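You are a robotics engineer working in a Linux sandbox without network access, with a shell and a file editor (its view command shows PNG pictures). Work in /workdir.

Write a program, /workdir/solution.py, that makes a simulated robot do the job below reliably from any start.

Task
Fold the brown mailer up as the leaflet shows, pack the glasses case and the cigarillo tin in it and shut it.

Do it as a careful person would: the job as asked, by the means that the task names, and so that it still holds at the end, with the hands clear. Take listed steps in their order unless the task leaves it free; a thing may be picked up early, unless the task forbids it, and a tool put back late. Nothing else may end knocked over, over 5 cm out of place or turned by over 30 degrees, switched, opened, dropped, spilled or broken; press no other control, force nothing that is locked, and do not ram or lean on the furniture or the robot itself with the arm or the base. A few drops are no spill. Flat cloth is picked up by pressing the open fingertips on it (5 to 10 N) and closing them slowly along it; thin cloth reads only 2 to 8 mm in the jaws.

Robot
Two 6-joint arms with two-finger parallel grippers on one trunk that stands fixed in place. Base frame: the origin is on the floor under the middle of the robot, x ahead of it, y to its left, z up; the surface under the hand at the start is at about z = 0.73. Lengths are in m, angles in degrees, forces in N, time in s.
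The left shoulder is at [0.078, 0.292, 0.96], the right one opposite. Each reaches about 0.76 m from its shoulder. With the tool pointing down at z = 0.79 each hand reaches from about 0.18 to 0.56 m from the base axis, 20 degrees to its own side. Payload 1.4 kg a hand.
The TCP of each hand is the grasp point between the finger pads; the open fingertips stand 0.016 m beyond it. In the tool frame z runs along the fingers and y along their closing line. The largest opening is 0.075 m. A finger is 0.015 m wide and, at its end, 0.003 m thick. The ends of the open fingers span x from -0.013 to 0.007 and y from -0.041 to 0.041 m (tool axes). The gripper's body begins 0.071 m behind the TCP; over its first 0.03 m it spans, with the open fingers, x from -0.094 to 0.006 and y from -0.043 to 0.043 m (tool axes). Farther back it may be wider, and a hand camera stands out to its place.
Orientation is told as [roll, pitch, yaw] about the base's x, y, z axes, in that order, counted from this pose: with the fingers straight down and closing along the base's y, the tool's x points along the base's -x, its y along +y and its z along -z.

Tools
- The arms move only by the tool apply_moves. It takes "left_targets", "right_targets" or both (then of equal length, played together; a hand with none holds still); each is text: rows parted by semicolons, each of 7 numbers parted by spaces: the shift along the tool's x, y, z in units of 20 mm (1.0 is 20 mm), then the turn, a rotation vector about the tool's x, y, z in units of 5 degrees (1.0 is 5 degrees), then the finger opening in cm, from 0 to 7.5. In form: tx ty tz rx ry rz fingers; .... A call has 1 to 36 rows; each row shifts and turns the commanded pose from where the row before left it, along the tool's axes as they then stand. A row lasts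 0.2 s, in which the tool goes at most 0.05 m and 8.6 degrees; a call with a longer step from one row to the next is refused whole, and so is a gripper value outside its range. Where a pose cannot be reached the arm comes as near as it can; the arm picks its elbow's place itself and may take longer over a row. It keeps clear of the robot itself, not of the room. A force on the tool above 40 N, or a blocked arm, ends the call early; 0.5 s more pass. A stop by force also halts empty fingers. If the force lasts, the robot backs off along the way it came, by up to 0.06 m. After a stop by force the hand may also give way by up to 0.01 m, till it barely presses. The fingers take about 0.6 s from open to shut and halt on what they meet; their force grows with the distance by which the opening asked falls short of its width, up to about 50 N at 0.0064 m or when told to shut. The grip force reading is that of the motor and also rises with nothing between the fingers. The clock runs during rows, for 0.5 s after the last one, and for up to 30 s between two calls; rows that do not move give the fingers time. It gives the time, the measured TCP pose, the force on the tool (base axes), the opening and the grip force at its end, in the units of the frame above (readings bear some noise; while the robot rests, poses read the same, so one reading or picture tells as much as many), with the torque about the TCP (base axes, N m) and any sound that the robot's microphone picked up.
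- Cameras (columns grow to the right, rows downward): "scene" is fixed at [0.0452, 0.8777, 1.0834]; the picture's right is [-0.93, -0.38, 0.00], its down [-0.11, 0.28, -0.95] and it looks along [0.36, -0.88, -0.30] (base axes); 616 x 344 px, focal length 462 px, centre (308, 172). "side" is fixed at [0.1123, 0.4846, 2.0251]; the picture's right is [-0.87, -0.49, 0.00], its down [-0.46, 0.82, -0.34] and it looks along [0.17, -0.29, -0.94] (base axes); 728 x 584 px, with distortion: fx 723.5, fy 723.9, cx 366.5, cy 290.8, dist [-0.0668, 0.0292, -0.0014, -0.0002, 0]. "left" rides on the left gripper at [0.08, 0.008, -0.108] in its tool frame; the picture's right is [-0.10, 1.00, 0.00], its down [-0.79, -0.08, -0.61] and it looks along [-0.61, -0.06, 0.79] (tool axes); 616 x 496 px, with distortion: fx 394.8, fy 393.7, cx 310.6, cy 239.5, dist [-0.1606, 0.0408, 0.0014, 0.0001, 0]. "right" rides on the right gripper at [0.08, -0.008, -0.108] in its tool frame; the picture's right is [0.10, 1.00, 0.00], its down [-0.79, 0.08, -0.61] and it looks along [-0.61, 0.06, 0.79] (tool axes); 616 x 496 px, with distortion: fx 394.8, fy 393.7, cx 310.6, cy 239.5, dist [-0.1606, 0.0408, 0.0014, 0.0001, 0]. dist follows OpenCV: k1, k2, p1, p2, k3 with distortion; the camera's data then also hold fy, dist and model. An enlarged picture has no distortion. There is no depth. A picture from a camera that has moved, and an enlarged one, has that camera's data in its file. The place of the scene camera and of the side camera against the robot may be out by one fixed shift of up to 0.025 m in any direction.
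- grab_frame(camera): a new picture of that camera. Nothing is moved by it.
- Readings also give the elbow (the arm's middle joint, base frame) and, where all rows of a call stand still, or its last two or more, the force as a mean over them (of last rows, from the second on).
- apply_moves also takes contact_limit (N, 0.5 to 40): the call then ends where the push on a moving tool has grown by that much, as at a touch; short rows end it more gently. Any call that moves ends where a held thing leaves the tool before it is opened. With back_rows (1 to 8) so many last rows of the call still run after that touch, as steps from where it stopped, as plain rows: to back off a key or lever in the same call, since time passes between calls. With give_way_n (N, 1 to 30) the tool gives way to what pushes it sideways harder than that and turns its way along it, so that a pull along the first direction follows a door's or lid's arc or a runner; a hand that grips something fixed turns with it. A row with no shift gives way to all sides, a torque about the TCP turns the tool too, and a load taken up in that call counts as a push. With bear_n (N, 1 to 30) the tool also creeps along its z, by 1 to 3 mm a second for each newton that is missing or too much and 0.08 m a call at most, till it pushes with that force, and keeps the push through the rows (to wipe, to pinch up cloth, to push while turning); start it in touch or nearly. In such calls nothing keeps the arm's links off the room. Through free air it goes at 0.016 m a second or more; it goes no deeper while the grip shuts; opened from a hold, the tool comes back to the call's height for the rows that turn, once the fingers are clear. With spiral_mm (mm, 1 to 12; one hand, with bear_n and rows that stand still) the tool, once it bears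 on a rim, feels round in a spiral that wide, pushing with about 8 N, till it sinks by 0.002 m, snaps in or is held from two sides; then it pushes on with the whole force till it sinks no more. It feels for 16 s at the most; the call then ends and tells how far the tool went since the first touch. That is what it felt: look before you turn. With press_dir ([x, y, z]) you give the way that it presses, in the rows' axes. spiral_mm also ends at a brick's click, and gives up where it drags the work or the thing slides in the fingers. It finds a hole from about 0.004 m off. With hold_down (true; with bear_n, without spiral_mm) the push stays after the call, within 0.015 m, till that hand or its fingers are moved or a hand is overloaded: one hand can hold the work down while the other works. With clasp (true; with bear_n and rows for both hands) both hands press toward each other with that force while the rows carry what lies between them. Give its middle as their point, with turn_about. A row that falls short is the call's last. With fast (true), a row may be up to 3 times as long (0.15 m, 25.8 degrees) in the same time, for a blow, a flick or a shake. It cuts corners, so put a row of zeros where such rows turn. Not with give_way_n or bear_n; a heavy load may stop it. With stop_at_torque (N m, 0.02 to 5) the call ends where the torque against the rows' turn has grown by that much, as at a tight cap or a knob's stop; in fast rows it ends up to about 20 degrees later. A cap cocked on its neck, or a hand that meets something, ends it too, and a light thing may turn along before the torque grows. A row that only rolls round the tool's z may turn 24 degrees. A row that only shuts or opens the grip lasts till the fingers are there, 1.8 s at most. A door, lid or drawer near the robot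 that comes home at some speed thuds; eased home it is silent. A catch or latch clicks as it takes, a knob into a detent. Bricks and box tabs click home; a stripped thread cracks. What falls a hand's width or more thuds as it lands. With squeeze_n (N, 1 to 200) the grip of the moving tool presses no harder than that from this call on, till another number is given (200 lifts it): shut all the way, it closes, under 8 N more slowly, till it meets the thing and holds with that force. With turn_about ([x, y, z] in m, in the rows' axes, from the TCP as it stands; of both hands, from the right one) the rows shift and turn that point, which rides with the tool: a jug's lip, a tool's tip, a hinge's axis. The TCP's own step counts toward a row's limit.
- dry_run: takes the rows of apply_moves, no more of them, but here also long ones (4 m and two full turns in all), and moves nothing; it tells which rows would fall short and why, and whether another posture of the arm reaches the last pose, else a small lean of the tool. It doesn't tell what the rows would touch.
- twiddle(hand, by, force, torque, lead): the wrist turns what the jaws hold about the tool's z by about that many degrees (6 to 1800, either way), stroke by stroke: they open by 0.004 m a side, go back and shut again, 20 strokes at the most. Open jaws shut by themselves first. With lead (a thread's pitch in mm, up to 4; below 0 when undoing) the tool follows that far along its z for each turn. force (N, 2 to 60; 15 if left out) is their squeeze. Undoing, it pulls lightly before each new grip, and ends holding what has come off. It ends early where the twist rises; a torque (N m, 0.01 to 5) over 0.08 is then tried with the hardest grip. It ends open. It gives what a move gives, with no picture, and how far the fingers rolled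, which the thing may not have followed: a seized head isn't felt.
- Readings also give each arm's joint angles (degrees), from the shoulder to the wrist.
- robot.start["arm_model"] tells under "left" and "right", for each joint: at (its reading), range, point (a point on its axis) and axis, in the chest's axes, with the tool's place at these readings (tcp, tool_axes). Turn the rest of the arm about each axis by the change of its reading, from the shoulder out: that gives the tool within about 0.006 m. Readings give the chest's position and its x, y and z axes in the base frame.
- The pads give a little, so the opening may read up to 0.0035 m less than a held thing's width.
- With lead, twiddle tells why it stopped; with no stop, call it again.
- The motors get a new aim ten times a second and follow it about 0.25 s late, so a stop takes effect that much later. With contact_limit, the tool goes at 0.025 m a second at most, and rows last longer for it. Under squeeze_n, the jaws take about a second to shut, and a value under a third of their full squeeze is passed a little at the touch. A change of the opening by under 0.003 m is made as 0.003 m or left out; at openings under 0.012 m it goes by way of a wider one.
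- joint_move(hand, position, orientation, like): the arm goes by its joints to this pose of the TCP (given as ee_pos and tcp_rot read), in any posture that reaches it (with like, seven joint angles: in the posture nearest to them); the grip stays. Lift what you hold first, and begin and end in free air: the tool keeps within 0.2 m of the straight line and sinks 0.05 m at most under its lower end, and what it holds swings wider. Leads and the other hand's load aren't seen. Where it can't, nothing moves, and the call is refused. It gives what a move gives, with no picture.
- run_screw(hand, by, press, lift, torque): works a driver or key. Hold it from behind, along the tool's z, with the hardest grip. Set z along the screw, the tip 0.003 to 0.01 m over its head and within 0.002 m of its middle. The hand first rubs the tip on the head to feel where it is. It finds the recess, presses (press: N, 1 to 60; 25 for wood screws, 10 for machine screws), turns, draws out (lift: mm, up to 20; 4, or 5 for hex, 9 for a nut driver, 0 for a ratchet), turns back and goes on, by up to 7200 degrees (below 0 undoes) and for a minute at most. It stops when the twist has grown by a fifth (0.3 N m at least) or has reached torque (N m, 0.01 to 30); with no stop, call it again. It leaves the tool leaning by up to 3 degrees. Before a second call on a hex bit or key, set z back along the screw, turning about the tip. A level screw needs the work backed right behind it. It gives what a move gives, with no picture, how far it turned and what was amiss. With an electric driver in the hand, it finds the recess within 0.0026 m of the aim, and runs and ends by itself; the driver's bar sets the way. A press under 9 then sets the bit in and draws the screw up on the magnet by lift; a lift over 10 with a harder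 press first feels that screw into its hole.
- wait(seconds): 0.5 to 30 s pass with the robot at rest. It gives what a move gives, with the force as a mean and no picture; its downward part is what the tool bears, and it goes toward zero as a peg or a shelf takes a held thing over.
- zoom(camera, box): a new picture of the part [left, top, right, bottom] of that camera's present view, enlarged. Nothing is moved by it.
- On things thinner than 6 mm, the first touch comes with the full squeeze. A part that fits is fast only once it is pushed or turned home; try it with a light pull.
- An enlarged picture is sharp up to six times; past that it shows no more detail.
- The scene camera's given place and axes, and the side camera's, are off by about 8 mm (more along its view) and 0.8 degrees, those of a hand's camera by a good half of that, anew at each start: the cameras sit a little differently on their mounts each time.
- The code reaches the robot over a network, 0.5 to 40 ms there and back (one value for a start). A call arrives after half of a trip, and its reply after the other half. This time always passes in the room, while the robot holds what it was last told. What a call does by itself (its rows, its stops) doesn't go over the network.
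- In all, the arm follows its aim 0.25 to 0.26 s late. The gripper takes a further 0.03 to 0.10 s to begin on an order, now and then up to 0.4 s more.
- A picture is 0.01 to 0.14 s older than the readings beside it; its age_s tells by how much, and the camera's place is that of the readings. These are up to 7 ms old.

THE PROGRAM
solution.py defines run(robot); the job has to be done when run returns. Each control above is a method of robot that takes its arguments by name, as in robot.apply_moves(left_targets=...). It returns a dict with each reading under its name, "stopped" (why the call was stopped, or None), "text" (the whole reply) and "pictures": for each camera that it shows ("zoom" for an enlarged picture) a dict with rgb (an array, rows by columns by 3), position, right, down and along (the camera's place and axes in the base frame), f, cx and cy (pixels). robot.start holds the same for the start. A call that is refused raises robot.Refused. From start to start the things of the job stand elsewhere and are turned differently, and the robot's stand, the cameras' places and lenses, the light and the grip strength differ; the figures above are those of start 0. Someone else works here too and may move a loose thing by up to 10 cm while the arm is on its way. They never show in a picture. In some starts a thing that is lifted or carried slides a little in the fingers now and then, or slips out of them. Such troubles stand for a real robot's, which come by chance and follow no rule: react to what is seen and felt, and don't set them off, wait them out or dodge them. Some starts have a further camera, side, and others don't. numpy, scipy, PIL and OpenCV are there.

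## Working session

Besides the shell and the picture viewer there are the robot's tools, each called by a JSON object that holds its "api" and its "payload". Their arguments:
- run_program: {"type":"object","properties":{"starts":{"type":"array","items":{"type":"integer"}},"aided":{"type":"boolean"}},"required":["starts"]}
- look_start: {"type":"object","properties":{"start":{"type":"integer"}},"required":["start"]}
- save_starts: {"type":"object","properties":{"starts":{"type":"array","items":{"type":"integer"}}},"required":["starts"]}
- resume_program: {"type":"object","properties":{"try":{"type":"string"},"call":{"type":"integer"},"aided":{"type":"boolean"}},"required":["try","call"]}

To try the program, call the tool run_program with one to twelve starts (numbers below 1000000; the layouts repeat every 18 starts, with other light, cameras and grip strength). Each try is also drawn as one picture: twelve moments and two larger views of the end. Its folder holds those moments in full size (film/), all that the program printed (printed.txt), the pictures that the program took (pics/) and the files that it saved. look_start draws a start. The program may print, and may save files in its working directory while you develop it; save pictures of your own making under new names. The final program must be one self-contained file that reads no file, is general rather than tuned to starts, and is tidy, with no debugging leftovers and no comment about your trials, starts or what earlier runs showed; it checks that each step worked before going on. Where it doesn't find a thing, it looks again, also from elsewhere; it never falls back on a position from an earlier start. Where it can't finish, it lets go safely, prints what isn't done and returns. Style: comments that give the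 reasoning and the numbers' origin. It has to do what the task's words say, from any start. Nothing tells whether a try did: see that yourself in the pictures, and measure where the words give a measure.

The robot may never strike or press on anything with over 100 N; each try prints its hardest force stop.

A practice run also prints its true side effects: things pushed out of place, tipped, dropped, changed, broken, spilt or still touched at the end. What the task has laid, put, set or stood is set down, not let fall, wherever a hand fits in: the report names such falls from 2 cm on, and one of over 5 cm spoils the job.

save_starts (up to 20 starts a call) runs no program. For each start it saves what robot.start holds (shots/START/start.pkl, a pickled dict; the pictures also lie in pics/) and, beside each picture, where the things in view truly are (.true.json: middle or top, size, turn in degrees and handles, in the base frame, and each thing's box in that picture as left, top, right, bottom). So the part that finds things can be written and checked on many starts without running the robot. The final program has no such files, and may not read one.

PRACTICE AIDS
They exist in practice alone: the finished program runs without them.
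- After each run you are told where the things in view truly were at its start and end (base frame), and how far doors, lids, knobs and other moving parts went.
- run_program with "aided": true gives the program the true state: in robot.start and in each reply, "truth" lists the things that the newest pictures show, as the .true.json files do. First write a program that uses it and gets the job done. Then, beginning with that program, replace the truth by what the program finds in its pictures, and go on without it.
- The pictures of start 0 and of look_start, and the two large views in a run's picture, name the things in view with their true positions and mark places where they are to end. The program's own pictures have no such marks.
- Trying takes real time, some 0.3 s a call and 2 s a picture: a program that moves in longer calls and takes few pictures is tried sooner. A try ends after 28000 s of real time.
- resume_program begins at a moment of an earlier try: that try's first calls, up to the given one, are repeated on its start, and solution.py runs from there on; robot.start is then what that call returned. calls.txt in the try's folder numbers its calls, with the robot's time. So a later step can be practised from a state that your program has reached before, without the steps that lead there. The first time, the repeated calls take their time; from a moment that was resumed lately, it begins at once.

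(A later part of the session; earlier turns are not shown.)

```bash
cd /workdir/dev; cat arm.py
```

```text
# ---------------------------------------------------------------- moving and looking

FREE = np.zeros(6)
Way = namedtuple('Way', 'p R grip force', defaults=[FREE])  # true pose, opening (cm), and the force and torque to give there
Sweep = namedtuple('Sweep', 'spare true ordered')  # room to spare (m); the arm's balls where it is and where it is told to be


class Lost(Halt):
    """The mailer is not where it was."""


def gap(a, b):
    """Room between the arms. The robot refuses commands that come too close, so the commanded poses count too."""
    if a.true is None or b.true is None:
        return 1.0
    return min(apart(a.true, b.true) - 0.008, apart(a.ordered, b.ordered) - 0.012)


def roomiest(options, room, least, enough):
    """The first option that leaves enough room, else the one that leaves most; None if that is less than least."""
    found = []
    for option in options:
        found.append(room(option))
        if found[-1] > enough:
            break
    return options[np.argmax(found)] if max(found) >= least else None


def slack(w, up=0.0):
    return w._replace(p=w.p + UP * up, force=FREE)


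def between(a, b, t):
    return Way(a.p + (b.p - a.p) * t, a.R @ rotmat(rotvec(a.R.T @ b.R) * t), b.grip, a.force + (b.force - a.force) * t)


def row_count(a, b, step, deg):
    angle = np.degrees(np.linalg.norm(rotvec(a.R.T @ b.R)))
    return int(np.ceil(max(np.linalg.norm(b.p - a.p) / step, angle / deg, np.linalg.norm(b.force - a.force) / 3, 0.5)))


def fill(first, ways, step, deg):
    """Way points at most step metres, deg degrees and 3 N apart."""
    out = []
    for a, b in zip([first] + ways, ways):
        n = row_count(a, b, step, deg)
        out += [between(a, b, (i + 1) / n) for i in range(n)]
    return out


class Arm:
    """Keeps apart where the hand should truly be (aim), what the robot was told (cmd), and what it reads."""

    def __init__(self, name, start, world):
        self.name, self.world, self.kin = name, world, world.kin[name]
        self.load = None  # the name of the thing that it carries
        self.sync(start)

    def sync(self, reply):
        """At the start and after a stop, the command is the pose that is read."""
        h = self.name
        grip = 0.0 if reply[h + '_grasp_force'] > 8 else float(np.clip(reply[h + '_opening'] * 100, 0, 7.5))
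        self.cmd, self.play = Way(np.array(reply[h + '_ee_pos']), from_rpy(reply[h + '_tcp_rot']), grip), np.zeros(6)
        self.read(reply)
        self.q_aim = self.q_true()
        self.aim = Way(*self.true(), grip)

    def read(self, reply):
        h = self.name
        self.p_read, self.R_read = np.array(reply[h + '_ee_pos']), from_rpy(reply[h + '_tcp_rot'])
        q = np.radians(np.delete(reply[h + '_joint angles'], 2))
        self.q = self.kin.ik(self.p_read, self.R_read, q, 3)[0]  # the pose has more digits than the angles
        self.lag = self.q - self.kin.ik(self.cmd.p, self.cmd.R, self.q, 8)[0]
        self.opening, self.felt = reply[h + '_opening'], np.linalg.norm(reply[h + '_ft_force'])

    def q_true(self):
        return self.q + bend(self.kin, self.q, self.lag) + self.world.offset(self.name, self.q)

    def fk(self, q):
        p, R = self.kin.fk(q)[:2]
        return p + self.world.shift(self.name), R

    def ik(self, way, q=None):
        return self.kin.ik(way.p - self.world.shift(self.name), way.R, self.kin.guess(way.p) if q is None else q)

    def true(self):
        return self.fk(self.q_true())

    def balls(self, q, grip):
        return balls(self.kin, q, grip) + [*self.world.shift(self.name), 0]

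    def bodies(self, q, way):
        """The arm's balls where it truly is, and where the robot takes it to be commanded."""
        return self.balls(q, way.grip), balls(self.kin, self.order(q, way.force), way.grip)

    def body(self):
        return Sweep(1, *self.bodies(self.q_aim, self.aim))

    def order(self, q, force, play=0):
        """The joint angles to command so that the arm truly stands at q and gives this force."""
        lead = play + self.kin.jac(q)[2].T @ force / STIFF
        return q - self.world.offset(self.name, q - self.world.offset(self.name, q)) + lead + bend(self.kin, q, lead)

    def target(self):
        q = self.order(self.q_aim, self.aim.force, self.play)
        return Way(*self.kin.fk(np.clip(q, self.kin.lim[:, 0] + 0.01, self.kin.lim[:, 1] - 0.01))[:2], self.aim.grip)

    def solve(self, ways):
        """Pairs each way point with its joint angles."""
        q, solved = self.q_aim, []
        for way in ways:
            q, err = self.ik(way, q)
            if err > 0.001:  # from a stretched elbow the search may go astray
                q, err = min((q, err), self.ik(way), key=lambda k: k[1])
            if err > 0.004:
                raise Halt('the %s arm cannot reach %s' % (self.name, np.round(way.p, 3)))
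            solved.append((way, q))
        return solved

    def command(self, way, q):
        """Takes this way point as the aim and gives the pose to command. Each joint is led by its friction band."""
        band = dead_band(self.kin, q)
        self.play = np.clip(self.play + 4 * (q - self.q_aim), -band, band)
        self.aim, self.q_aim = way, q
        return self.target()

    def row(self, way):
        a, self.cmd = self.cmd, way
        return ' '.join('%.5f' % x for x in [*(a.R.T @ (way.p - a.p) / 0.02), *(np.degrees(rotvec(a.R.T @ way.R)) / 5), way.grip])


class Rig:
    """Both arms and the cameras: moves, room checks, detours and pictures."""

    def __init__(self, robot):
        self.robot, self.heard = robot, ''
        start = robot.start
        self.world = World({h: Kin(start['arm_model'][h], np.array(start['chest position'])) for h in HANDS})
        self.arm = {h: Arm(h, start, self.world) for h in HANDS}
        self.scene = View('scene', start['pictures']['scene'])

    def to_base(self, at):
        Rb, c = self.world.frame()
        return c + Rb @ at / 1000

    def to_box(self, p):
        Rb, c = self.world.frame()
        return (p - c) @ Rb * 1000

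    def nudged(self, w, by):
        """The way point shifted by so many mm along the box's axes, with no force."""
        return w._replace(p=w.p + self.world.frame()[0] @ by / 1000, force=FREE)

    def way(self, at, R, grip, force=(0, 0, 0), pad=0, tip=None):
        """The way point that puts the fingertips' lowest corner at a place of the box frame, pushing there with this force.

        pad = 1 or -1 names one finger's pad instead of the middle; tip names any other point of the tool."""
        Rb = self.world.frame()[0]
        if tip is None:
            tip = TIP + [np.clip(-0.04 * R[2, 0], -0.005, 0.004), pad * grip / 200, 0]
        return Way(self.to_base(at) - Rb @ R @ tip, Rb @ R, grip, np.r_[Rb @ force, Rb @ np.cross(R @ tip, force)])

    def send(self, cmds, **options):
        todo = [{h: c[min(i, len(c) - 1)] for h, c in cmds.items()} for i in range(max(map(len, cmds.values())))]
        while todo:
            rows, at = [], {h: self.arm[h].cmd for h in HANDS}
            for then in todo:
                n = max(row_count(at[h], then[h], 0.049, 8.5) for h in then)
                rows += [{h: between(at[h], then[h], (k + 1) / n) for h in then} for k in range(n)]
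                at = then
            idle = {h: self.arm[h].cmd for h in HANDS if h not in rows[0]}
            targets = {h + '_targets': ';'.join(self.arm[h].row(r[h]) for r in rows[:36]) for h in rows[0]}
            reply = self.robot.apply_moves(**targets, **options)
            self.heard += reply['text']
            for arm in self.arm.values():
                arm.read(reply)
            todo = rows[36:]
            why = reply['stopped'] or ''.join(line for line in reply['text'].split('\n') if 'out of reach' in line)
            if 'left the tool' in why and not any(arm.load for arm in self.arm.values()):
                # Card that slides between the jaws passes for a lost load; the stop has reset both commands.
                for arm in self.arm.values():
                    arm.cmd = Way(arm.p_read, arm.R_read, arm.cmd.grip)
                todo = [{**idle, **r} for r in rows[int(re.search(r'row (\d+)', why).group(1)) - 1:]]
            elif why:
                self.resync(reply)
                raise Halt(why)

    def resync(self, reply):
        """A stop resets the commands to the poses that are read; after a row that fell short, a move to that very pose does."""
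        for h, arm in self.arm.items():
            told = arm.cmd
            arm.sync(reply)
            if not reply['stopped']:
                try:
                    self.robot.joint_move(hand=h, position=reply[h + '_ee_pos'], orientation=reply[h + '_tcp_rot'], like=reply[h + '_joint angles'])
                except self.robot.Refused:
                    arm.cmd = told

    def move(self, ways, step=0.025, deg=7, rest=0, **options):
        """Takes each hand along its way points, step metres or deg degrees a row, and stays for rest rows."""
        solved = {}
        for h, path in ways.items():
            arm = self.arm[h]
            path = [arm.aim] + fill(arm.aim, path, step, deg)
            if len(ways) == 1 and row_count(*path[-2:], 0.013, 5) > 1:  # stopped abruptly, the arm would overshoot
                path[-1:-1] = [between(*path[-2:], t) for t in (0.6, 0.9)]
            solved[h] = arm.solve(path[1:] + path[-1:] * rest)
        self.send({h: [self.arm[h].command(*k) for k in path] for h, path in solved.items()}, **options)

    def settle(self, h, tolerance=0.0015, **options):
        """Nudges the joints that friction has left short of their aim, and leaves the others' commands as they are."""
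        arm = self.arm[h]
        for _ in range(4):
            p, R = arm.true()
            if np.linalg.norm(p - arm.aim.p) < tolerance and np.linalg.norm(rotvec(R.T @ arm.aim.R)) < 0.03:
                return
            short, band = arm.q_aim - arm.q_true(), dead_band(arm.kin, arm.q_aim)
            matters = (np.linalg.norm(arm.kin.jac(arm.q_aim)[2][:3] * short, axis=0) > tolerance * 0.4) | (np.abs(short) > 0.015)
            push = np.sign(short) * np.maximum(-arm.lag * np.sign(short), 0.8 * band)
            arm.play = np.where(matters, np.clip(push, -2 * band, 2 * band), -arm.lag - short / (1 + GIVE))
            self.send({h: [arm.target()]}, **options)

    def sweep(self, h, ways, off=()):
        """Where the arm would be along these way points, and its least room to its joints' ends, the trunk and the table.

        off names panels that the arm and its load must keep off."""
        arm = self.arm[h]
        kin, q, spare, bodies = arm.kin, None, 1.0, []
        for w in ways:
            q, err = arm.ik(w, q)
            if err > 0.001:
                return Sweep(-1 - err, None, None)
            bodies.append(arm.bodies(q, w))
            for x, b, margin in zip((q, arm.order(q, w.force)), bodies[-1], (0.008, SHY)):
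                # Near its stretched end the elbow is too stiff to push gently. A degree of room counts as 2 mm.
                ends = np.degrees([x - kin.lim[:, 0], kin.lim[:, 1] - x]) - [[0, 0, 20, 2, 2, 1], [0, 0, 6, 2, 2, 1]]
                spare = min(spare, ends.min() * 0.002, off_trunk(b, margin))
            b = bodies[-1][0]
            spare = min(spare, (b[2 * len(FINGER):, 2] - b[2 * len(FINGER):, 3]).min() - TABLE + 0.005)
            if arm.load:
                b = np.vstack([b, *[[*(w.p + w.R @ TIP + UP * 0.007 + unit(w.R[:, 0] * [1, 1, 0]) * d), 0.025] for d in (-0.05, 0, 0.05)]])
            if off:  # a hand at work may use up the 8 mm by which the balls bulge; one that travels strays by 12 mm
                spare = min(spare, self.world.off_card(b, off) + (-0.012 if off is NAMES else 0.008))
        return Sweep(spare, *[np.vstack(b) for b in zip(*bodies)])

    def room(self, h, ways, **checks):
        s = self.sweep(h, ways, **checks)
        return min(s.spare, gap(s, self.arm[OTHER[h]].body()))

    def best(self, h, options, plan, least=-0.006, enough=0.015, **checks):
        option = roomiest(options, lambda o: self.room(h, plan(o), **checks), least, enough)
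        if option is None:
            raise Halt('the %s arm has no room to work' % h)
        return option

    def swing(self, h, a, b):
        """Way points between a and b. A wide turn goes joint by joint: the shorter way round may cross the wrist's stop."""
        arm = self.arm[h]
        if np.linalg.norm(rotvec(a.R.T @ b.R)) < 1.5:
            return []
        qa, qb = arm.ik(a)[0], arm.ik(b)[0]
        return [Way(*arm.fk(qa + (qb - qa) * t), b.grip) for t in (0.25, 0.5, 0.75)]

    def travel(self, h, to):
        """Through free air, by the shortest detour that keeps off the card and the other arm."""
        start = slack(self.arm[h].aim)
        back, aside, grip = -self.world.frame()[0][:, 0], V * SIDE[h], min(start.grip, to.grip)

        def spare(a, b):
            return self.room(h, [a] + fill(a, self.swing(h, a, b) + [b], 0.02, 12), off=NAMES)

        def exits(w):
            """Places near w (cm up, back, aside, rearward), the room missing on the way there, and the room to keep from there on."""
            shifts = [(0, 0, 0, 0), (5, 0, 0, 0), (10, 0, 0, 0), (0, 0, 0, 6), (0, 0, 0, 12), (5, 5, 0, 0), (10, 6, 0, 0),
                      (0, 0, 10, 0), (4, 0, 10, 0), (10, 0, 10, 0), (16, 0, 6, 0), (8, 0, 20, 0)]
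            ends = [Way(w.p + np.array(k) / 100 @ [UP, back, aside, -w.R[:, 2]], w.R, grip if any(k) else w.grip) for k in shifts]
            need = min(0.012, spare(w, w) - 0.001)
            return [(e, spare(w, e) - need, min(0.012, spare(e, e) - 0.001)) for e in ends]

        def length(pair):
            return np.linalg.norm(np.diff([start.p, pair[0][0].p, pair[1][0].p, to.p], axis=0), axis=1).sum()

        best, route = -0.02, None
        for (a, lack_a, need_a), (b, lack_b, need_b) in sorted(product(exits(start), exits(to)), key=length):
            if min(lack_a, lack_b) > best:
                score = min(lack_a, lack_b, spare(a, b) - max(0.003, min(need_a, need_b)))
                if score > best:
                    best, route = score, [start, a, a] + self.swing(h, a, b) + [b, b, to]  # pauses, or the arm would cut the corners
                if score >= 0:
                    break
        if route is None:
            raise Halt('there is no free way for the %s arm' % h)
        route = route[:-2] if np.allclose(route[-2].p, to.p) else route
        # Under a low squeeze limit the jaws close at only 1 cm a second, so an empty hand gets the full one back.
        self.move({h: route}, 0.04, 8, squeeze_n=25 if self.arm[h].load else 50)

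    def view(self, name):
        return self.masked(View(name, self.robot.grab_frame(camera=name)['pictures'][name]))

    def close_up(self):
        """The scene camera's view, enlarged on the mailer."""
        Rs, ts = self.world.panels()
        corners = np.vstack([p.outline @ R[:, :2].T + t for R, t, p in zip(Rs, ts, PANELS.values())])
        px, size = self.scene.pix((corners - self.scene.p) @ self.scene.R), self.scene.size
        half = size * min(0.5, ((np.ptp(px, axis=0) / 2 + 30) / size).max())
        middle = np.clip((px.min(0) + px.max(0)) / 2, half, size - half)
        box = np.r_[middle - half, middle + half].astype(int).tolist()
        return self.masked(View('scene', self.robot.zoom(camera='scene', box=box)['pictures']['zoom']))

    def masked(self, view):
        """Ties a hand's view to its arm, and leaves out what the robot itself hides."""
        if view.name in HANDS:
            arm = self.arm[view.name]
            view.R, view.p = arm.R_read.T @ view.R, arm.R_read.T @ (view.p - arm.p_read)
            view.q, view.bend = arm.q, bend(arm.kin, arm.q, arm.lag)
            g = arm.opening / 2
            finger = np.array([(0.006, g, 0.016), (0.006, g + 0.003, 0.016), (0.006, g + 0.024, -0.06), (0.006, g, -0.06),
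                               (-0.094, g, -0.06), (-0.094, g + 0.024, -0.06)])
            palm = np.array(list(product((0.006, -0.094), (-0.065, 0.065), (-0.069, -0.09))))
            for shape in (finger, finger * [1, -1, 1], palm):
                view.hide_shape((shape - view.p - self.world.x[self.world.at[view.name + ' cam'][:3]]) @ view.R)
        Rc, eye, _ = self.world.camera(view, self.world.x)
        for h, arm in self.arm.items():
            if h != view.name:
                b = arm.balls(arm.q_true(), arm.opening * 100)
                view.hide_balls((b[:, :3] - eye) @ Rc, b[:, 3])
        return view
```

```bash
cd /workdir/dev; cat dbg.py; cat /tmp/f1.py; cat sum.py; cat /tmp/sub.py
```

```text
import pickle, sys, time, traceback
np.set_printoptions(precision=1, suppress=True, linewidth=200)
SHORT = {'front wall': 'front', 'back wall': 'back', 'lid': 'lid'}
for _s, _n in LETTER.items():
    SHORT.update({_s + ' front ear': 'fear' + _n, _s + ' back ear': 'bear' + _n, _s + ' outer wall': 'outer' + _n, _s + ' wall top': 'top' + _n, _s + ' inner wall': 'inner' + _n, _s + ' lid wing': 'wing' + _n})
def truth(r):
    return {t['name'].replace('brown mailer', '').strip() or 'box': t for t in r.get('truth') or []}
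def tangles(T):
    return {SHORT.get(n, 'flap' if 'flap' in n else n): t['now'] for n, t in T.items() if 'now' in t}
class Counted:
    npic = 0
    def __init__(self, robot, n=0): self._r, self.n, self.start, self.Refused, self.last, self.pics, self.T = robot, n, robot.start, robot.Refused, robot.start, {}, truth(robot.start)
    def __getattr__(self, k):
        def f(**kw):
            r = getattr(self._r, k)(**kw); self.n += 1
            if 'time_s' in r: self.last = r
            self.npic += len(r.get('pictures') or ())
            self.T = {**self.T, **truth(r)}
            if r.get('stopped'): log('   STOP', r['stopped'][:150])
            if 'click' in r.get('text', '') or 'thud' in r.get('text', ''): log('   SOUND', re.findall(r'click|thud', r['text']))
            return r
        return f
def log(*a, show=False):
    s = ' '.join(map(str, a)); open('log.txt', 'a').write(s + '\n')
    if show: print(s)
FIX = True
SPLIT = {}
class Job(Job):
    def __init__(self, robot):
        super().__init__(Counted(robot)); self.shown = {}; self.k = 0
    def changes(self):
        T = self.robot.T; new = {n: a for n, a in tangles(T).items() if abs(a - self.shown.get(n, 0)) > 0.9}; self.shown.update(new); b = T.get('box')
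        s = ' '.join('%s=%.0f' % x for x in new.items())
        for n in ['box'] + list(GOODS):
            if n in T:
                t = '%s %.0f %.0f%s %.0f t%.0f' % (n[-4:], *np.array(T[n]['centre'][:2]) * 1000, '' if n == 'box' else ' %.0f' % (T[n]['centre'][2] * 1000), T[n].get('yaw', 0) + 90, T[n].get('tilt', 0))
                if self.shown.get('_' + n) != t: s += ' ' + t; self.shown['_' + n] = t
        return s
    def where(self):
        f = sys._getframe(2)
        while f.f_code.co_name in ('work', 'push_over') and f.f_back: f = f.f_back
        return '%5.1f #%d %s:%d' % (self.robot.last['time_s'], self.robot.n, f.f_code.co_name, f.f_lineno)
    def move(self, ways, *a, **k):
        f = sys._getframe(1)
        while f.f_code.co_name in ('work', 'push_over'): f = f.f_back
        n, c = max(map(len, ways.values())), SPLIT.get(f.f_code.co_name)
        if c and n > 8:
            for i in range(0, n, c): self.move({h: w[i:i + c] or w[-1:] for h, w in ways.items()}, *a, **{**k, 'rest': k.get('rest', 0) * (i + c >= n)})
            return
        try: super().move(ways, *a, **k)
        finally:
            out = []
            for h in ways:
                arm = self.arm[h]; p, R = arm.true(); Rb = self.world.frame()[0]
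                out.append('%s %s e%s g%.0f F%s' % (h[0], self.to_box(p + R @ TIP).round().astype(int), ((p + R @ TIP - arm.aim.p - arm.aim.R @ TIP) @ Rb * 1000).round().astype(int), arm.opening * 1000, (np.array(self.robot.last[h + '_ft_force']) @ Rb).round().astype(int)))
            log(self.where(), '|', self.changes(), '|', re.sub(r'\[ +', '[', re.sub(' +', ' ', ' '.join(out))))
    def masked(self, view):
        view.n = self.robot.npic
        return super().masked(view)
    def errors(self):
        T = self.robot.T; W = self.world
        if 'box' not in T: return None, {}
        box = np.r_[T['box']['centre'][:2], np.radians(T['box']['yaw'] + 90)]; A = W.angles()
        return box, {n: A[n] - a for n, a in tangles(T).items() if n in A}
    def record(self, kind, pre, views, args, where):
        W = self.world; box, E = self.errors()
        slim = [{k: cv2.imencode('.png', a)[1] if k == 'hidden' else a for k, a in vars(v).items() if k not in ('rgb', 'warm', 'light')} for v in views]
        pickle.dump(dict(kind=kind, where=where, pre=pre, post=(W.x.copy(), W.P.copy()), views=slim, args=args, box=box, folds=tangles(self.robot.T)), open('looks.pkl', 'ab'))
        if box is None: return log(where, kind, 'm%.2f' % W.match(views), W.pose * [1000, 1000, 57.3], ' '.join('%s=%.0f' % x for x in W.angles().items() if abs(x[1]) > 2))
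        d = (W.pose - box) * [1000, 1000, 57.3]; bad = {}
        for n in 'LR':
            if 'top' + n in E and 'inner' + n in E: E['top' + n] += E.pop('inner' + n)
        E = {n: e for n, e in E.items() if W.loose[HINGES.index(n)]}; bad = [n for n, e in E.items() if abs(e) > 9]
        log(where, kind.upper(), 'm%.2f' % W.match(views), 'box', d, ' '.join('%s%+.0f' % x for x in E.items() if abs(x[1]) > 2.5), 'FIXED' * bool(FIX and bad))
        if FIX:
            for n in bad:
                for m in [n] + ['inner' + n[-1]] * (n[:3] == 'top'): W.reset(W.hinge(m), np.radians(tangles(self.robot.T)[m]), 0.03)
    def close_up(self):
        v = super().close_up(); self.seen.append(v); return v
    seen = []
    def view(self, name):
        v = super().view(name); self.seen.append(v); return v
    def look(self, slid=1.5, sd=8, others=(), **folds):
        W = self.world; pre = W.x.copy(), W.P.copy(), list(W.doubted); self.seen = []; t = time.process_time()
        try: return super().look(slid, sd, others, **folds)
        finally: self.record('look', pre, self.seen, (slid, sd, folds, others), self.where() + ' %.1fs' % (time.process_time() - t)); self.seen = []
    def calibrate(self):
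        W = self.world; pre = W.x.copy(), W.P.copy(), list(W.doubted); self.seen = []
        pickle.dump({h: vars(k) for h, k in W.kin.items()}, open('kin.pkl', 'wb'))
        try: super().calibrate()
        finally: self.record('calib', pre, self.seen, (), self.where()); self.seen = []
        log('arms', *[np.degrees(W.x[W.at[h]][:6]) for h in HANDS], *[W.x[W.at[h + ' cam'][:3]] * 1000 for h in HANDS], {n: p * [1000, 1000, 57.3] for n, p in self.goods.items()})
    def hold(self, h, w):
        log('   hold', h, self.to_box(w.p + w.R @ TIP).round(), Rotation.from_matrix(self.world.frame()[0].T @ w.R @ R0.T).as_euler('xyz', degrees=True).round()); super().hold(h, w)
    def pair(self, *a, **k):
        o = super().pair(*a, **k); log('   option', o); return o
    def drag(self):
        log('   place', self.place * [1000, 1000, 57.3]); super().drag()
    def best(self, *a, **k):
        o = super().best(*a, **k); log('   best', o); return o
    def recover(self, trouble, *a):
        log('%5.1f #%d TROUBLE' % (self.robot.last['time_s'], self.robot.n), str(trouble)[:90], show=True); super().recover(trouble, *a)
    def attempt(self, what, *a):
        log('--', self.k, what, '#%d' % self.robot.n)
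        try: super().attempt(what, *a)
        except Halt: raise
        except Exception:
            log(traceback.format_exc()); print('ERROR'); raise Halt('error')
        self.k += 1; r, self.robot, self.seen = self.robot, None, []
        pickle.dump(dict(n=r.n, T=r.T, world={k: v for k, v in vars(self.world).items() if k != 'kin'}, kin={h: vars(k) for h, k in self.world.kin.items()}, scene=vars(self.scene),
                         arm={h: {k: tuple(v) if k in ('aim', 'cmd') else v for k, v in vars(a).items() if k not in ('world', 'kin')} for h, a in self.arm.items()},
                         extra={k: v for k, v in vars(self).items() if k not in ('robot', 'world', 'arm', 'scene', 'taken_from', 'anchor')}), open('s%d.pkl' % self.k, 'wb'))
        self.robot = r
def load(robot, path):
    d = pickle.load(open(path, 'rb'))
    def make(cls, v): o = object.__new__(cls); vars(o).update(v); return o
    j = make(Job, d['extra']); j.robot = Counted(robot, d['n']); j.taken_from = j.anchor = None; j.robot.T = d['T']; j.scene = make(View, d['scene'])
    j.world = make(World, d['world']); j.world.kin = {h: make(Kin, d['kin'][h]) for h in HANDS}; j.arm = {}; vars(j.world).setdefault('loose', np.ones(16, bool))
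    for h in HANDS:
        a = j.arm[h] = make(Arm, d['arm'][h]); a.aim, a.cmd, a.world, a.kin = Way(*a.aim), Way(*a.cmd), j.world, j.world.kin[h]; vars(a).setdefault('load', None)
    pickle.dump(d['kin'], open('kin.pkl', 'wb'))
    return j
RESUME, LAST = None, 99
def run(robot):
    job = load(robot, RESUME) if RESUME else Job(robot)
    todo = job.steps()[job.k:LAST]
    try:
        while todo:
            job.attempt(*todo[0]); todo.pop(0)
    except Halt as why:
        log('Not done: %s (%s).' % (todo[0][0], why), show=True)
    try:
        job.hands_off()
        for h in HANDS: job.park(h)
    except (Halt, robot.Refused) as why:
        log('The hands could not be parked (%s).' % why, show=True)
    log('END %.0f s' % job.robot.last['time_s'], show=True)
exec(open('/workdir/dev/feas.py').read())
exec(open('/workdir/dev/tab.py').read())
exec(open('/workdir/dev/off.py').read())
import time
def walk(run):
    j = ck(run, 1); W = j.world
    W2, views = calib(run); j.table = W2.free_table(views)
    cv2.imwrite('/tmp/tab_%s.png' % run, np.clip(crop(j.table) * 8000, 0, 255).astype(np.uint8))
    W.expect(1, bearL=88)
    t = time.process_time(); j.place = j.places()[0]; out = '%s %.1fs %s' % (run, time.process_time() - t, (j.place * [1000, 1000, 57.3]).round())
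    W.x[W.at["box"]] = j.place + [.005, .004, 0]
    for name, act, f in STATES:
        W.expect(1, **f); log = []
        def drag(): W.x[W.at['box']] = j.place; log.append(' DRAG %s' % (j.place * [1000, 1000, 57.3]).round())
        def choose(*a): c = Bench.choose(j, *a); j.c = c; return c
        def hold(h, w): raise Stop
        j.drag, j.choose, j.hold = drag, choose, hold; t = time.process_time()
        try: act(j)
        except Stop: pass
        except Halt as e: log.append(' HALT')
        out += ' |%s %s %.0f%s%s' % (''.join(log), name, j.c.room * 1000, ' (%d,%d,%d)' % (j.c.option[0], j.c.option[1] + 16, j.c.option[2]) if 'fear' in name and j.c.option else '', ' %.0fs' % (time.process_time() - t) if log else '')
    return out
from multiprocessing import Pool
runs = sys.argv[1:] or ['057_start%d' % k for k in (0, 1, 3, 5, 8, 9, 11, 17)] + ['054_start%d' % k for k in (0, 2, 9, 11, 13)]
with Pool(8) as p:
    for l in p.map(walk, runs): print(l)
# sum.py RUNGLOB : per try, crease rests before the rolls and the rounds that the rolls took
import sys,re,glob
for f in sorted(glob.glob('/workdir/runs/%s/log.txt'%sys.argv[1])):
    A={}; step=None; snap={}; rounds={}; box={}; tr=[]
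    for l in open(f):
        if l.startswith('-- '): step=int(l.split()[1]); snap[step]=dict(A); continue
        if '|' in l:
            A.update({k:int(v) for k,v in re.findall(r'(\w+)=(-?\d+)',l.split('|')[1])})
            m=re.search(r'box (\d+) (-?\d+) (-?\d+)',l.split('|')[1])
            if m: A['box']='%s,%s,%s'%m.groups()
        if 'press_home' in l:
            rounds.setdefault(step,[]).append(re.search(r'press_home:(\d+)',l).group(1))
        if 'TROUBLE' in l: tr.append('%d:%s'%(step,l.split('TROUBLE')[1].strip()[:22]))
    g=lambda k,*n: '/'.join(str(snap.get(k,{}).get(x,'-')) for x in n)
    n=lambda k: rounds[k].count(rounds[k][0]) if k in rounds else '-'
    print(f.split('/')[3].replace('_start','/').ljust(6),'front',g(9,'front'),'R',g(9,'outerR','topR','innerR'),n(9),g(10,'topR'),'L',g(9,'outerL','topL','innerL'),n(10),g(11,'topL'),'box',g(10,'box'),g(11,'box'),g(15,'box'),' '.join(tr))

def sub(f, a, b, n=1):
    s = open(f).read()
    assert s.count(a) >= 1, (f, a)
    assert n == 0 or s.count(a) == n, (f, a, s.count(a))
    open(f, 'w').write(s.replace(a, b))
```

```bash
cd /workdir; for s in 42 44 45; do echo == $s; awk '/^-- 4 /,/^-- 5 /' runs/059_start$s/log.txt | grep -v "travel\|lift_off\|park" | cut -c1-170 | head -32; done
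```

```text
== 42
-- 4 raise the front wall #96
   hold right [32. -0.  4.] [20. -9. -3.]
148.0 #102 hold:1263 0.5s LOOK m0.93 box [-0.3  1.   0.6]  
151.1 #103 hold:1271 |  | r [28 -4 5] e[-4 -4 1] g0 F[-1 -4 21]
   option (26, 24, 7, 5)
158.3 #105 raise_edge:1409 |  | l [-104 18 13] e[-8 -3 -2] g75 F[0 1 1]
158.3 #108 raise_edge:1410 0.4s LOOK m0.93 box [-0.3  1.   0.6]  
159.4 #109 raise_edge:1412 |  | l [-99 19 13] e[-3 -2 -2] g75 F[0 2 1]
162.2 #112 raise_edge:1414 |  | l [-94 22 9] e[2 1 2] g75 F[-1 3 10]
163.3 #113 raise_edge:1417 |  | l [-90 22 9] e[0 1 0] g75 F[-5 2 0]
166.8 #114 raise_edge:1418 |  | l [-9 30 73] e[57 8 12] g75 F[0 0 -1] r [26 -8 2] e[-5 -8 -2] g0 F[3 -3 22]
168.6 #115 raise_edge:1419 |  | l [-105 21 45] e[-6 -1 -2] g75 F[1 0 0] r [28 -6 3] e[-4 -6 -1] g0 F[1 -1 22]
168.6 #118 raise_edge:1420 1.1s LOOK m0.92 box [-0.2  1.1  0.6]  
168.6 #118 TROUBLE the panel did not come up
170.8 #119 let_go:1226 |  | l [-103 20 45] e[-4 -1 -2] g75 F[0 0 -1]
   best 0.04
172.4 #120 let_go:1233 |  | l [-102 37 100] e[2 0 0] g75 F[1 -1 -2]
174.7 #121 let_go:1226 |  | r [29 10 11] e[-3 10 7] g30 F[0 -1 4]
   best 0.04
176.8 #122 let_go:1233 |  | r [22 -13 97] e[-3 0 -3] g30 F[0 1 -2]
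176.8 #125 recover:1966 3.6s LOOK m0.95 box [0.4 0.8 0.6]  
   hold right [32. -0.  4.] [20. -9. -3.]
183.2 #129 hold:1263 0.5s LOOK m0.95 box [0.3 1.  0.6]  
186.2 #130 hold:1271 |  | r [29 -1 6] e[-3 -1 2] g0 F[-1 -5 21]
   option (26, 24, 7, 5)
189.8 #132 raise_edge:1409 |  | l [-104 19 14] e[-8 -3 -1] g75 F[0 2 1]
189.8 #135 raise_edge:1410 0.4s LOOK m0.93 box [0.2 1.  0.6]  
191.0 #136 raise_edge:1412 |  | l [-100 19 13] e[-4 -2 -1] g75 F[0 1 2]
193.7 #139 raise_edge:1414 |  | l [-100 23 8] e[-4 2 1] g75 F[0 2 11]
194.8 #140 raise_edge:1417 |  | l [-91 22 8] e[-1 1 1] g75 F[-7 2 9]
198.5 #141 raise_edge:1418 |  | l [-8 33 70] e[58 11 10] g75 F[0 1 -1] r [27 -5 2] e[-5 -4 -1] g0 F[3 -3 22]
200.2 #142 raise_edge:1419 |  | l [-106 23 43] e[-7 2 -4] g75 F[1 0 -1] r [29 -3 4] e[-3 -2 0] g0 F[1 -1 22]
== 44
-- 4 raise the front wall #100
   hold right [32. -0.  4.] [20. -9. -3.]
155.6 #106 hold:1263 0.5s LOOK m0.92 box [1.3 0.5 0.6]  
158.7 #107 hold:1271 |  | r [28 -4 3] e[-4 -4 0] g0 F[0 -2 22]
   option (26, 30, 7, 5)
166.0 #109 raise_edge:1409 |  | l [-104 21 13] e[-8 0 -2] g75 F[-1 0 1]
166.0 #112 raise_edge:1410 0.4s LOOK m0.90 box [1.5 0.2 0.6]  
167.2 #113 raise_edge:1412 |  | l [-100 22 13] e[-4 1 -2] g75 F[-2 0 2]
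171.3 #118 raise_edge:1414 |  | l [-94 22 8] e[2 0 1] g75 F[-1 6 12]
172.5 #119 raise_edge:1417 |  | l [-92 21 8] e[-2 0 -1] g75 F[-6 3 5]
176.1 #120 raise_edge:1418 |  | l [-13 32 70] e[53 10 10] g75 F[-1 0 -1] r [28 -4 4] e[-4 -4 0] g0 F[2 -2 20]
177.8 #121 raise_edge:1419 |  | l [-102 21 46] e[-3 0 -2] g75 F[1 0 0] r [29 -4 4] e[-2 -4 1] g0 F[-1 -3 20]
177.8 #124 raise_edge:1420 1.1s LOOK m0.90 box [1.6 0.3 0.6]  
177.8 #124 TROUBLE the panel did not come up
180.2 #125 let_go:1226 |  | l [-101 22 46] e[-2 0 -2] g75 F[0 -1 0]
   best 0.04
181.8 #126 let_go:1233 |  | l [-103 41 99] e[0 0 -1] g75 F[0 -1 -2]
184.3 #127 let_go:1226 |  box 382 166 -1 t0 | r [32 8 10] e[1 8 6] g30 F[0 2 3]
   best 0.04
186.3 #128 let_go:1233 |  | r [25 -16 98] e[1 -2 -2] g30 F[0 0 -1]
186.3 #131 recover:1966 4.1s LOOK m0.94 box [ 1.   0.2 -0.4]  
   hold right [32. -0.  4.] [20. -9. -3.]
193.3 #135 hold:1263 0.5s LOOK m0.92 box [ 0.9  0.4 -0.4]  
196.4 #136 hold:1271 |  | r [28 -3 3] e[-4 -3 0] g0 F[0 0 21]
   option (26, 30, 7, 5)
200.0 #138 raise_edge:1409 |  | l [-105 20 14] e[-9 -2 -1] g75 F[-1 0 2]
200.0 #141 raise_edge:1410 0.4s LOOK m0.90 box [ 0.8  0.1 -0.4]  
201.2 #142 raise_edge:1412 |  | l [-101 21 13] e[-4 -1 -2] g75 F[-1 0 1]
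203.9 #145 raise_edge:1414 |  | l [-101 22 7] e[-5 0 0] g75 F[-1 1 7]
205.1 #146 raise_edge:1417 |  box 382 166 -2 t0 | l [-92 22 7] e[-2 0 0] g75 F[-6 3 4]
208.7 #147 raise_edge:1418 |  | l [-13 30 69] e[53 9 9] g75 F[0 -1 -1] r [27 -3 2] e[-5 -3 -1] g0 F[4 -1 21]
210.4 #148 raise_edge:1419 |  | l [-101 21 45] e[-2 0 -3] g75 F[0 -1 1] r [28 -2 4] e[-4 -2 0] g0 F[-1 -3 21]
== 45
-- 4 raise the front wall #96
   hold right [28.  3.  6.] [  0. -45.  90.]
152.8 #102 hold:1263 0.5s LOOK m0.84 box [ 0.3  3.  -0.1]  
155.9 #103 hold:1271 |  box 366 237 3 t0 | r [27 2 8] e[-1 -1 2] g0 F[1 -3 22]
   option (26, 30, 7, 5)
163.3 #105 raise_edge:1409 |  | l [-103 20 14] e[-7 -2 -1] g75 F[0 1 1]
163.3 #108 raise_edge:1410 0.4s LOOK m0.81 box [ 0.5  3.4 -0.3]  
164.6 #109 raise_edge:1412 |  | l [-96 21 15] e[0 0 0] g75 F[-1 -1 0]
165.8 #110 raise_edge:1414 |  | l [-92 23 10] e[4 1 3] g75 F[-2 2 9]
166.9 #111 raise_edge:1417 |  | l [-88 23 10] e[2 1 0] g75 F[-5 3 0]
170.5 #112 raise_edge:1418 | front=10 box 371 237 2 t0 | l [-14 38 68] e[52 17 7] g75 F[0 1 0] r [-16 19 11] e[-44 18 5] g0 F[0 -1 19]
172.2 #113 raise_edge:1419 |  | l [-103 19 48] e[-4 -2 0] g75 F[-1 -1 0] r [13 15 12] e[-14 13 6] g0 F[-1 0 17]
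172.2 #116 raise_edge:1420 1.2s LOOK m0.89 box [0.1 4.1 0.3]  
174.4 #117 crease_flat:1467 |  | l [-118 19 30] e[-7 -2 0] g50 F[1 -1 1]
175.4 #118 crease_flat:1467 | front=9 | l [-119 19 11] e[-8 -2 1] g50 F[0 -1 2]
187.6 #120 crease_flat:1467 | fearR=-23 front=145 fearL=-19 box 375 237 2 t0 | l [15 20 40] e[-2 -1 10] g50 F[-6 2 18] r [17 10 10] e[-6 8 4] g0 F[1 1 17]
190.5 #121 crease_flat:1469 | fearR=-9 front=126 fearL=-7 | l [-37 25 97] e[0 3 -6] g50 F[0 0 -4] r [14 11 10] e[-9 10 4] g0 F[-1 -1 18]
190.5 #124 crease_flat:1470 3.1s LOOK m0.94 box [0.3 3.8 0.3] fearR-6 
-- 5 fold the left front ear #124
```

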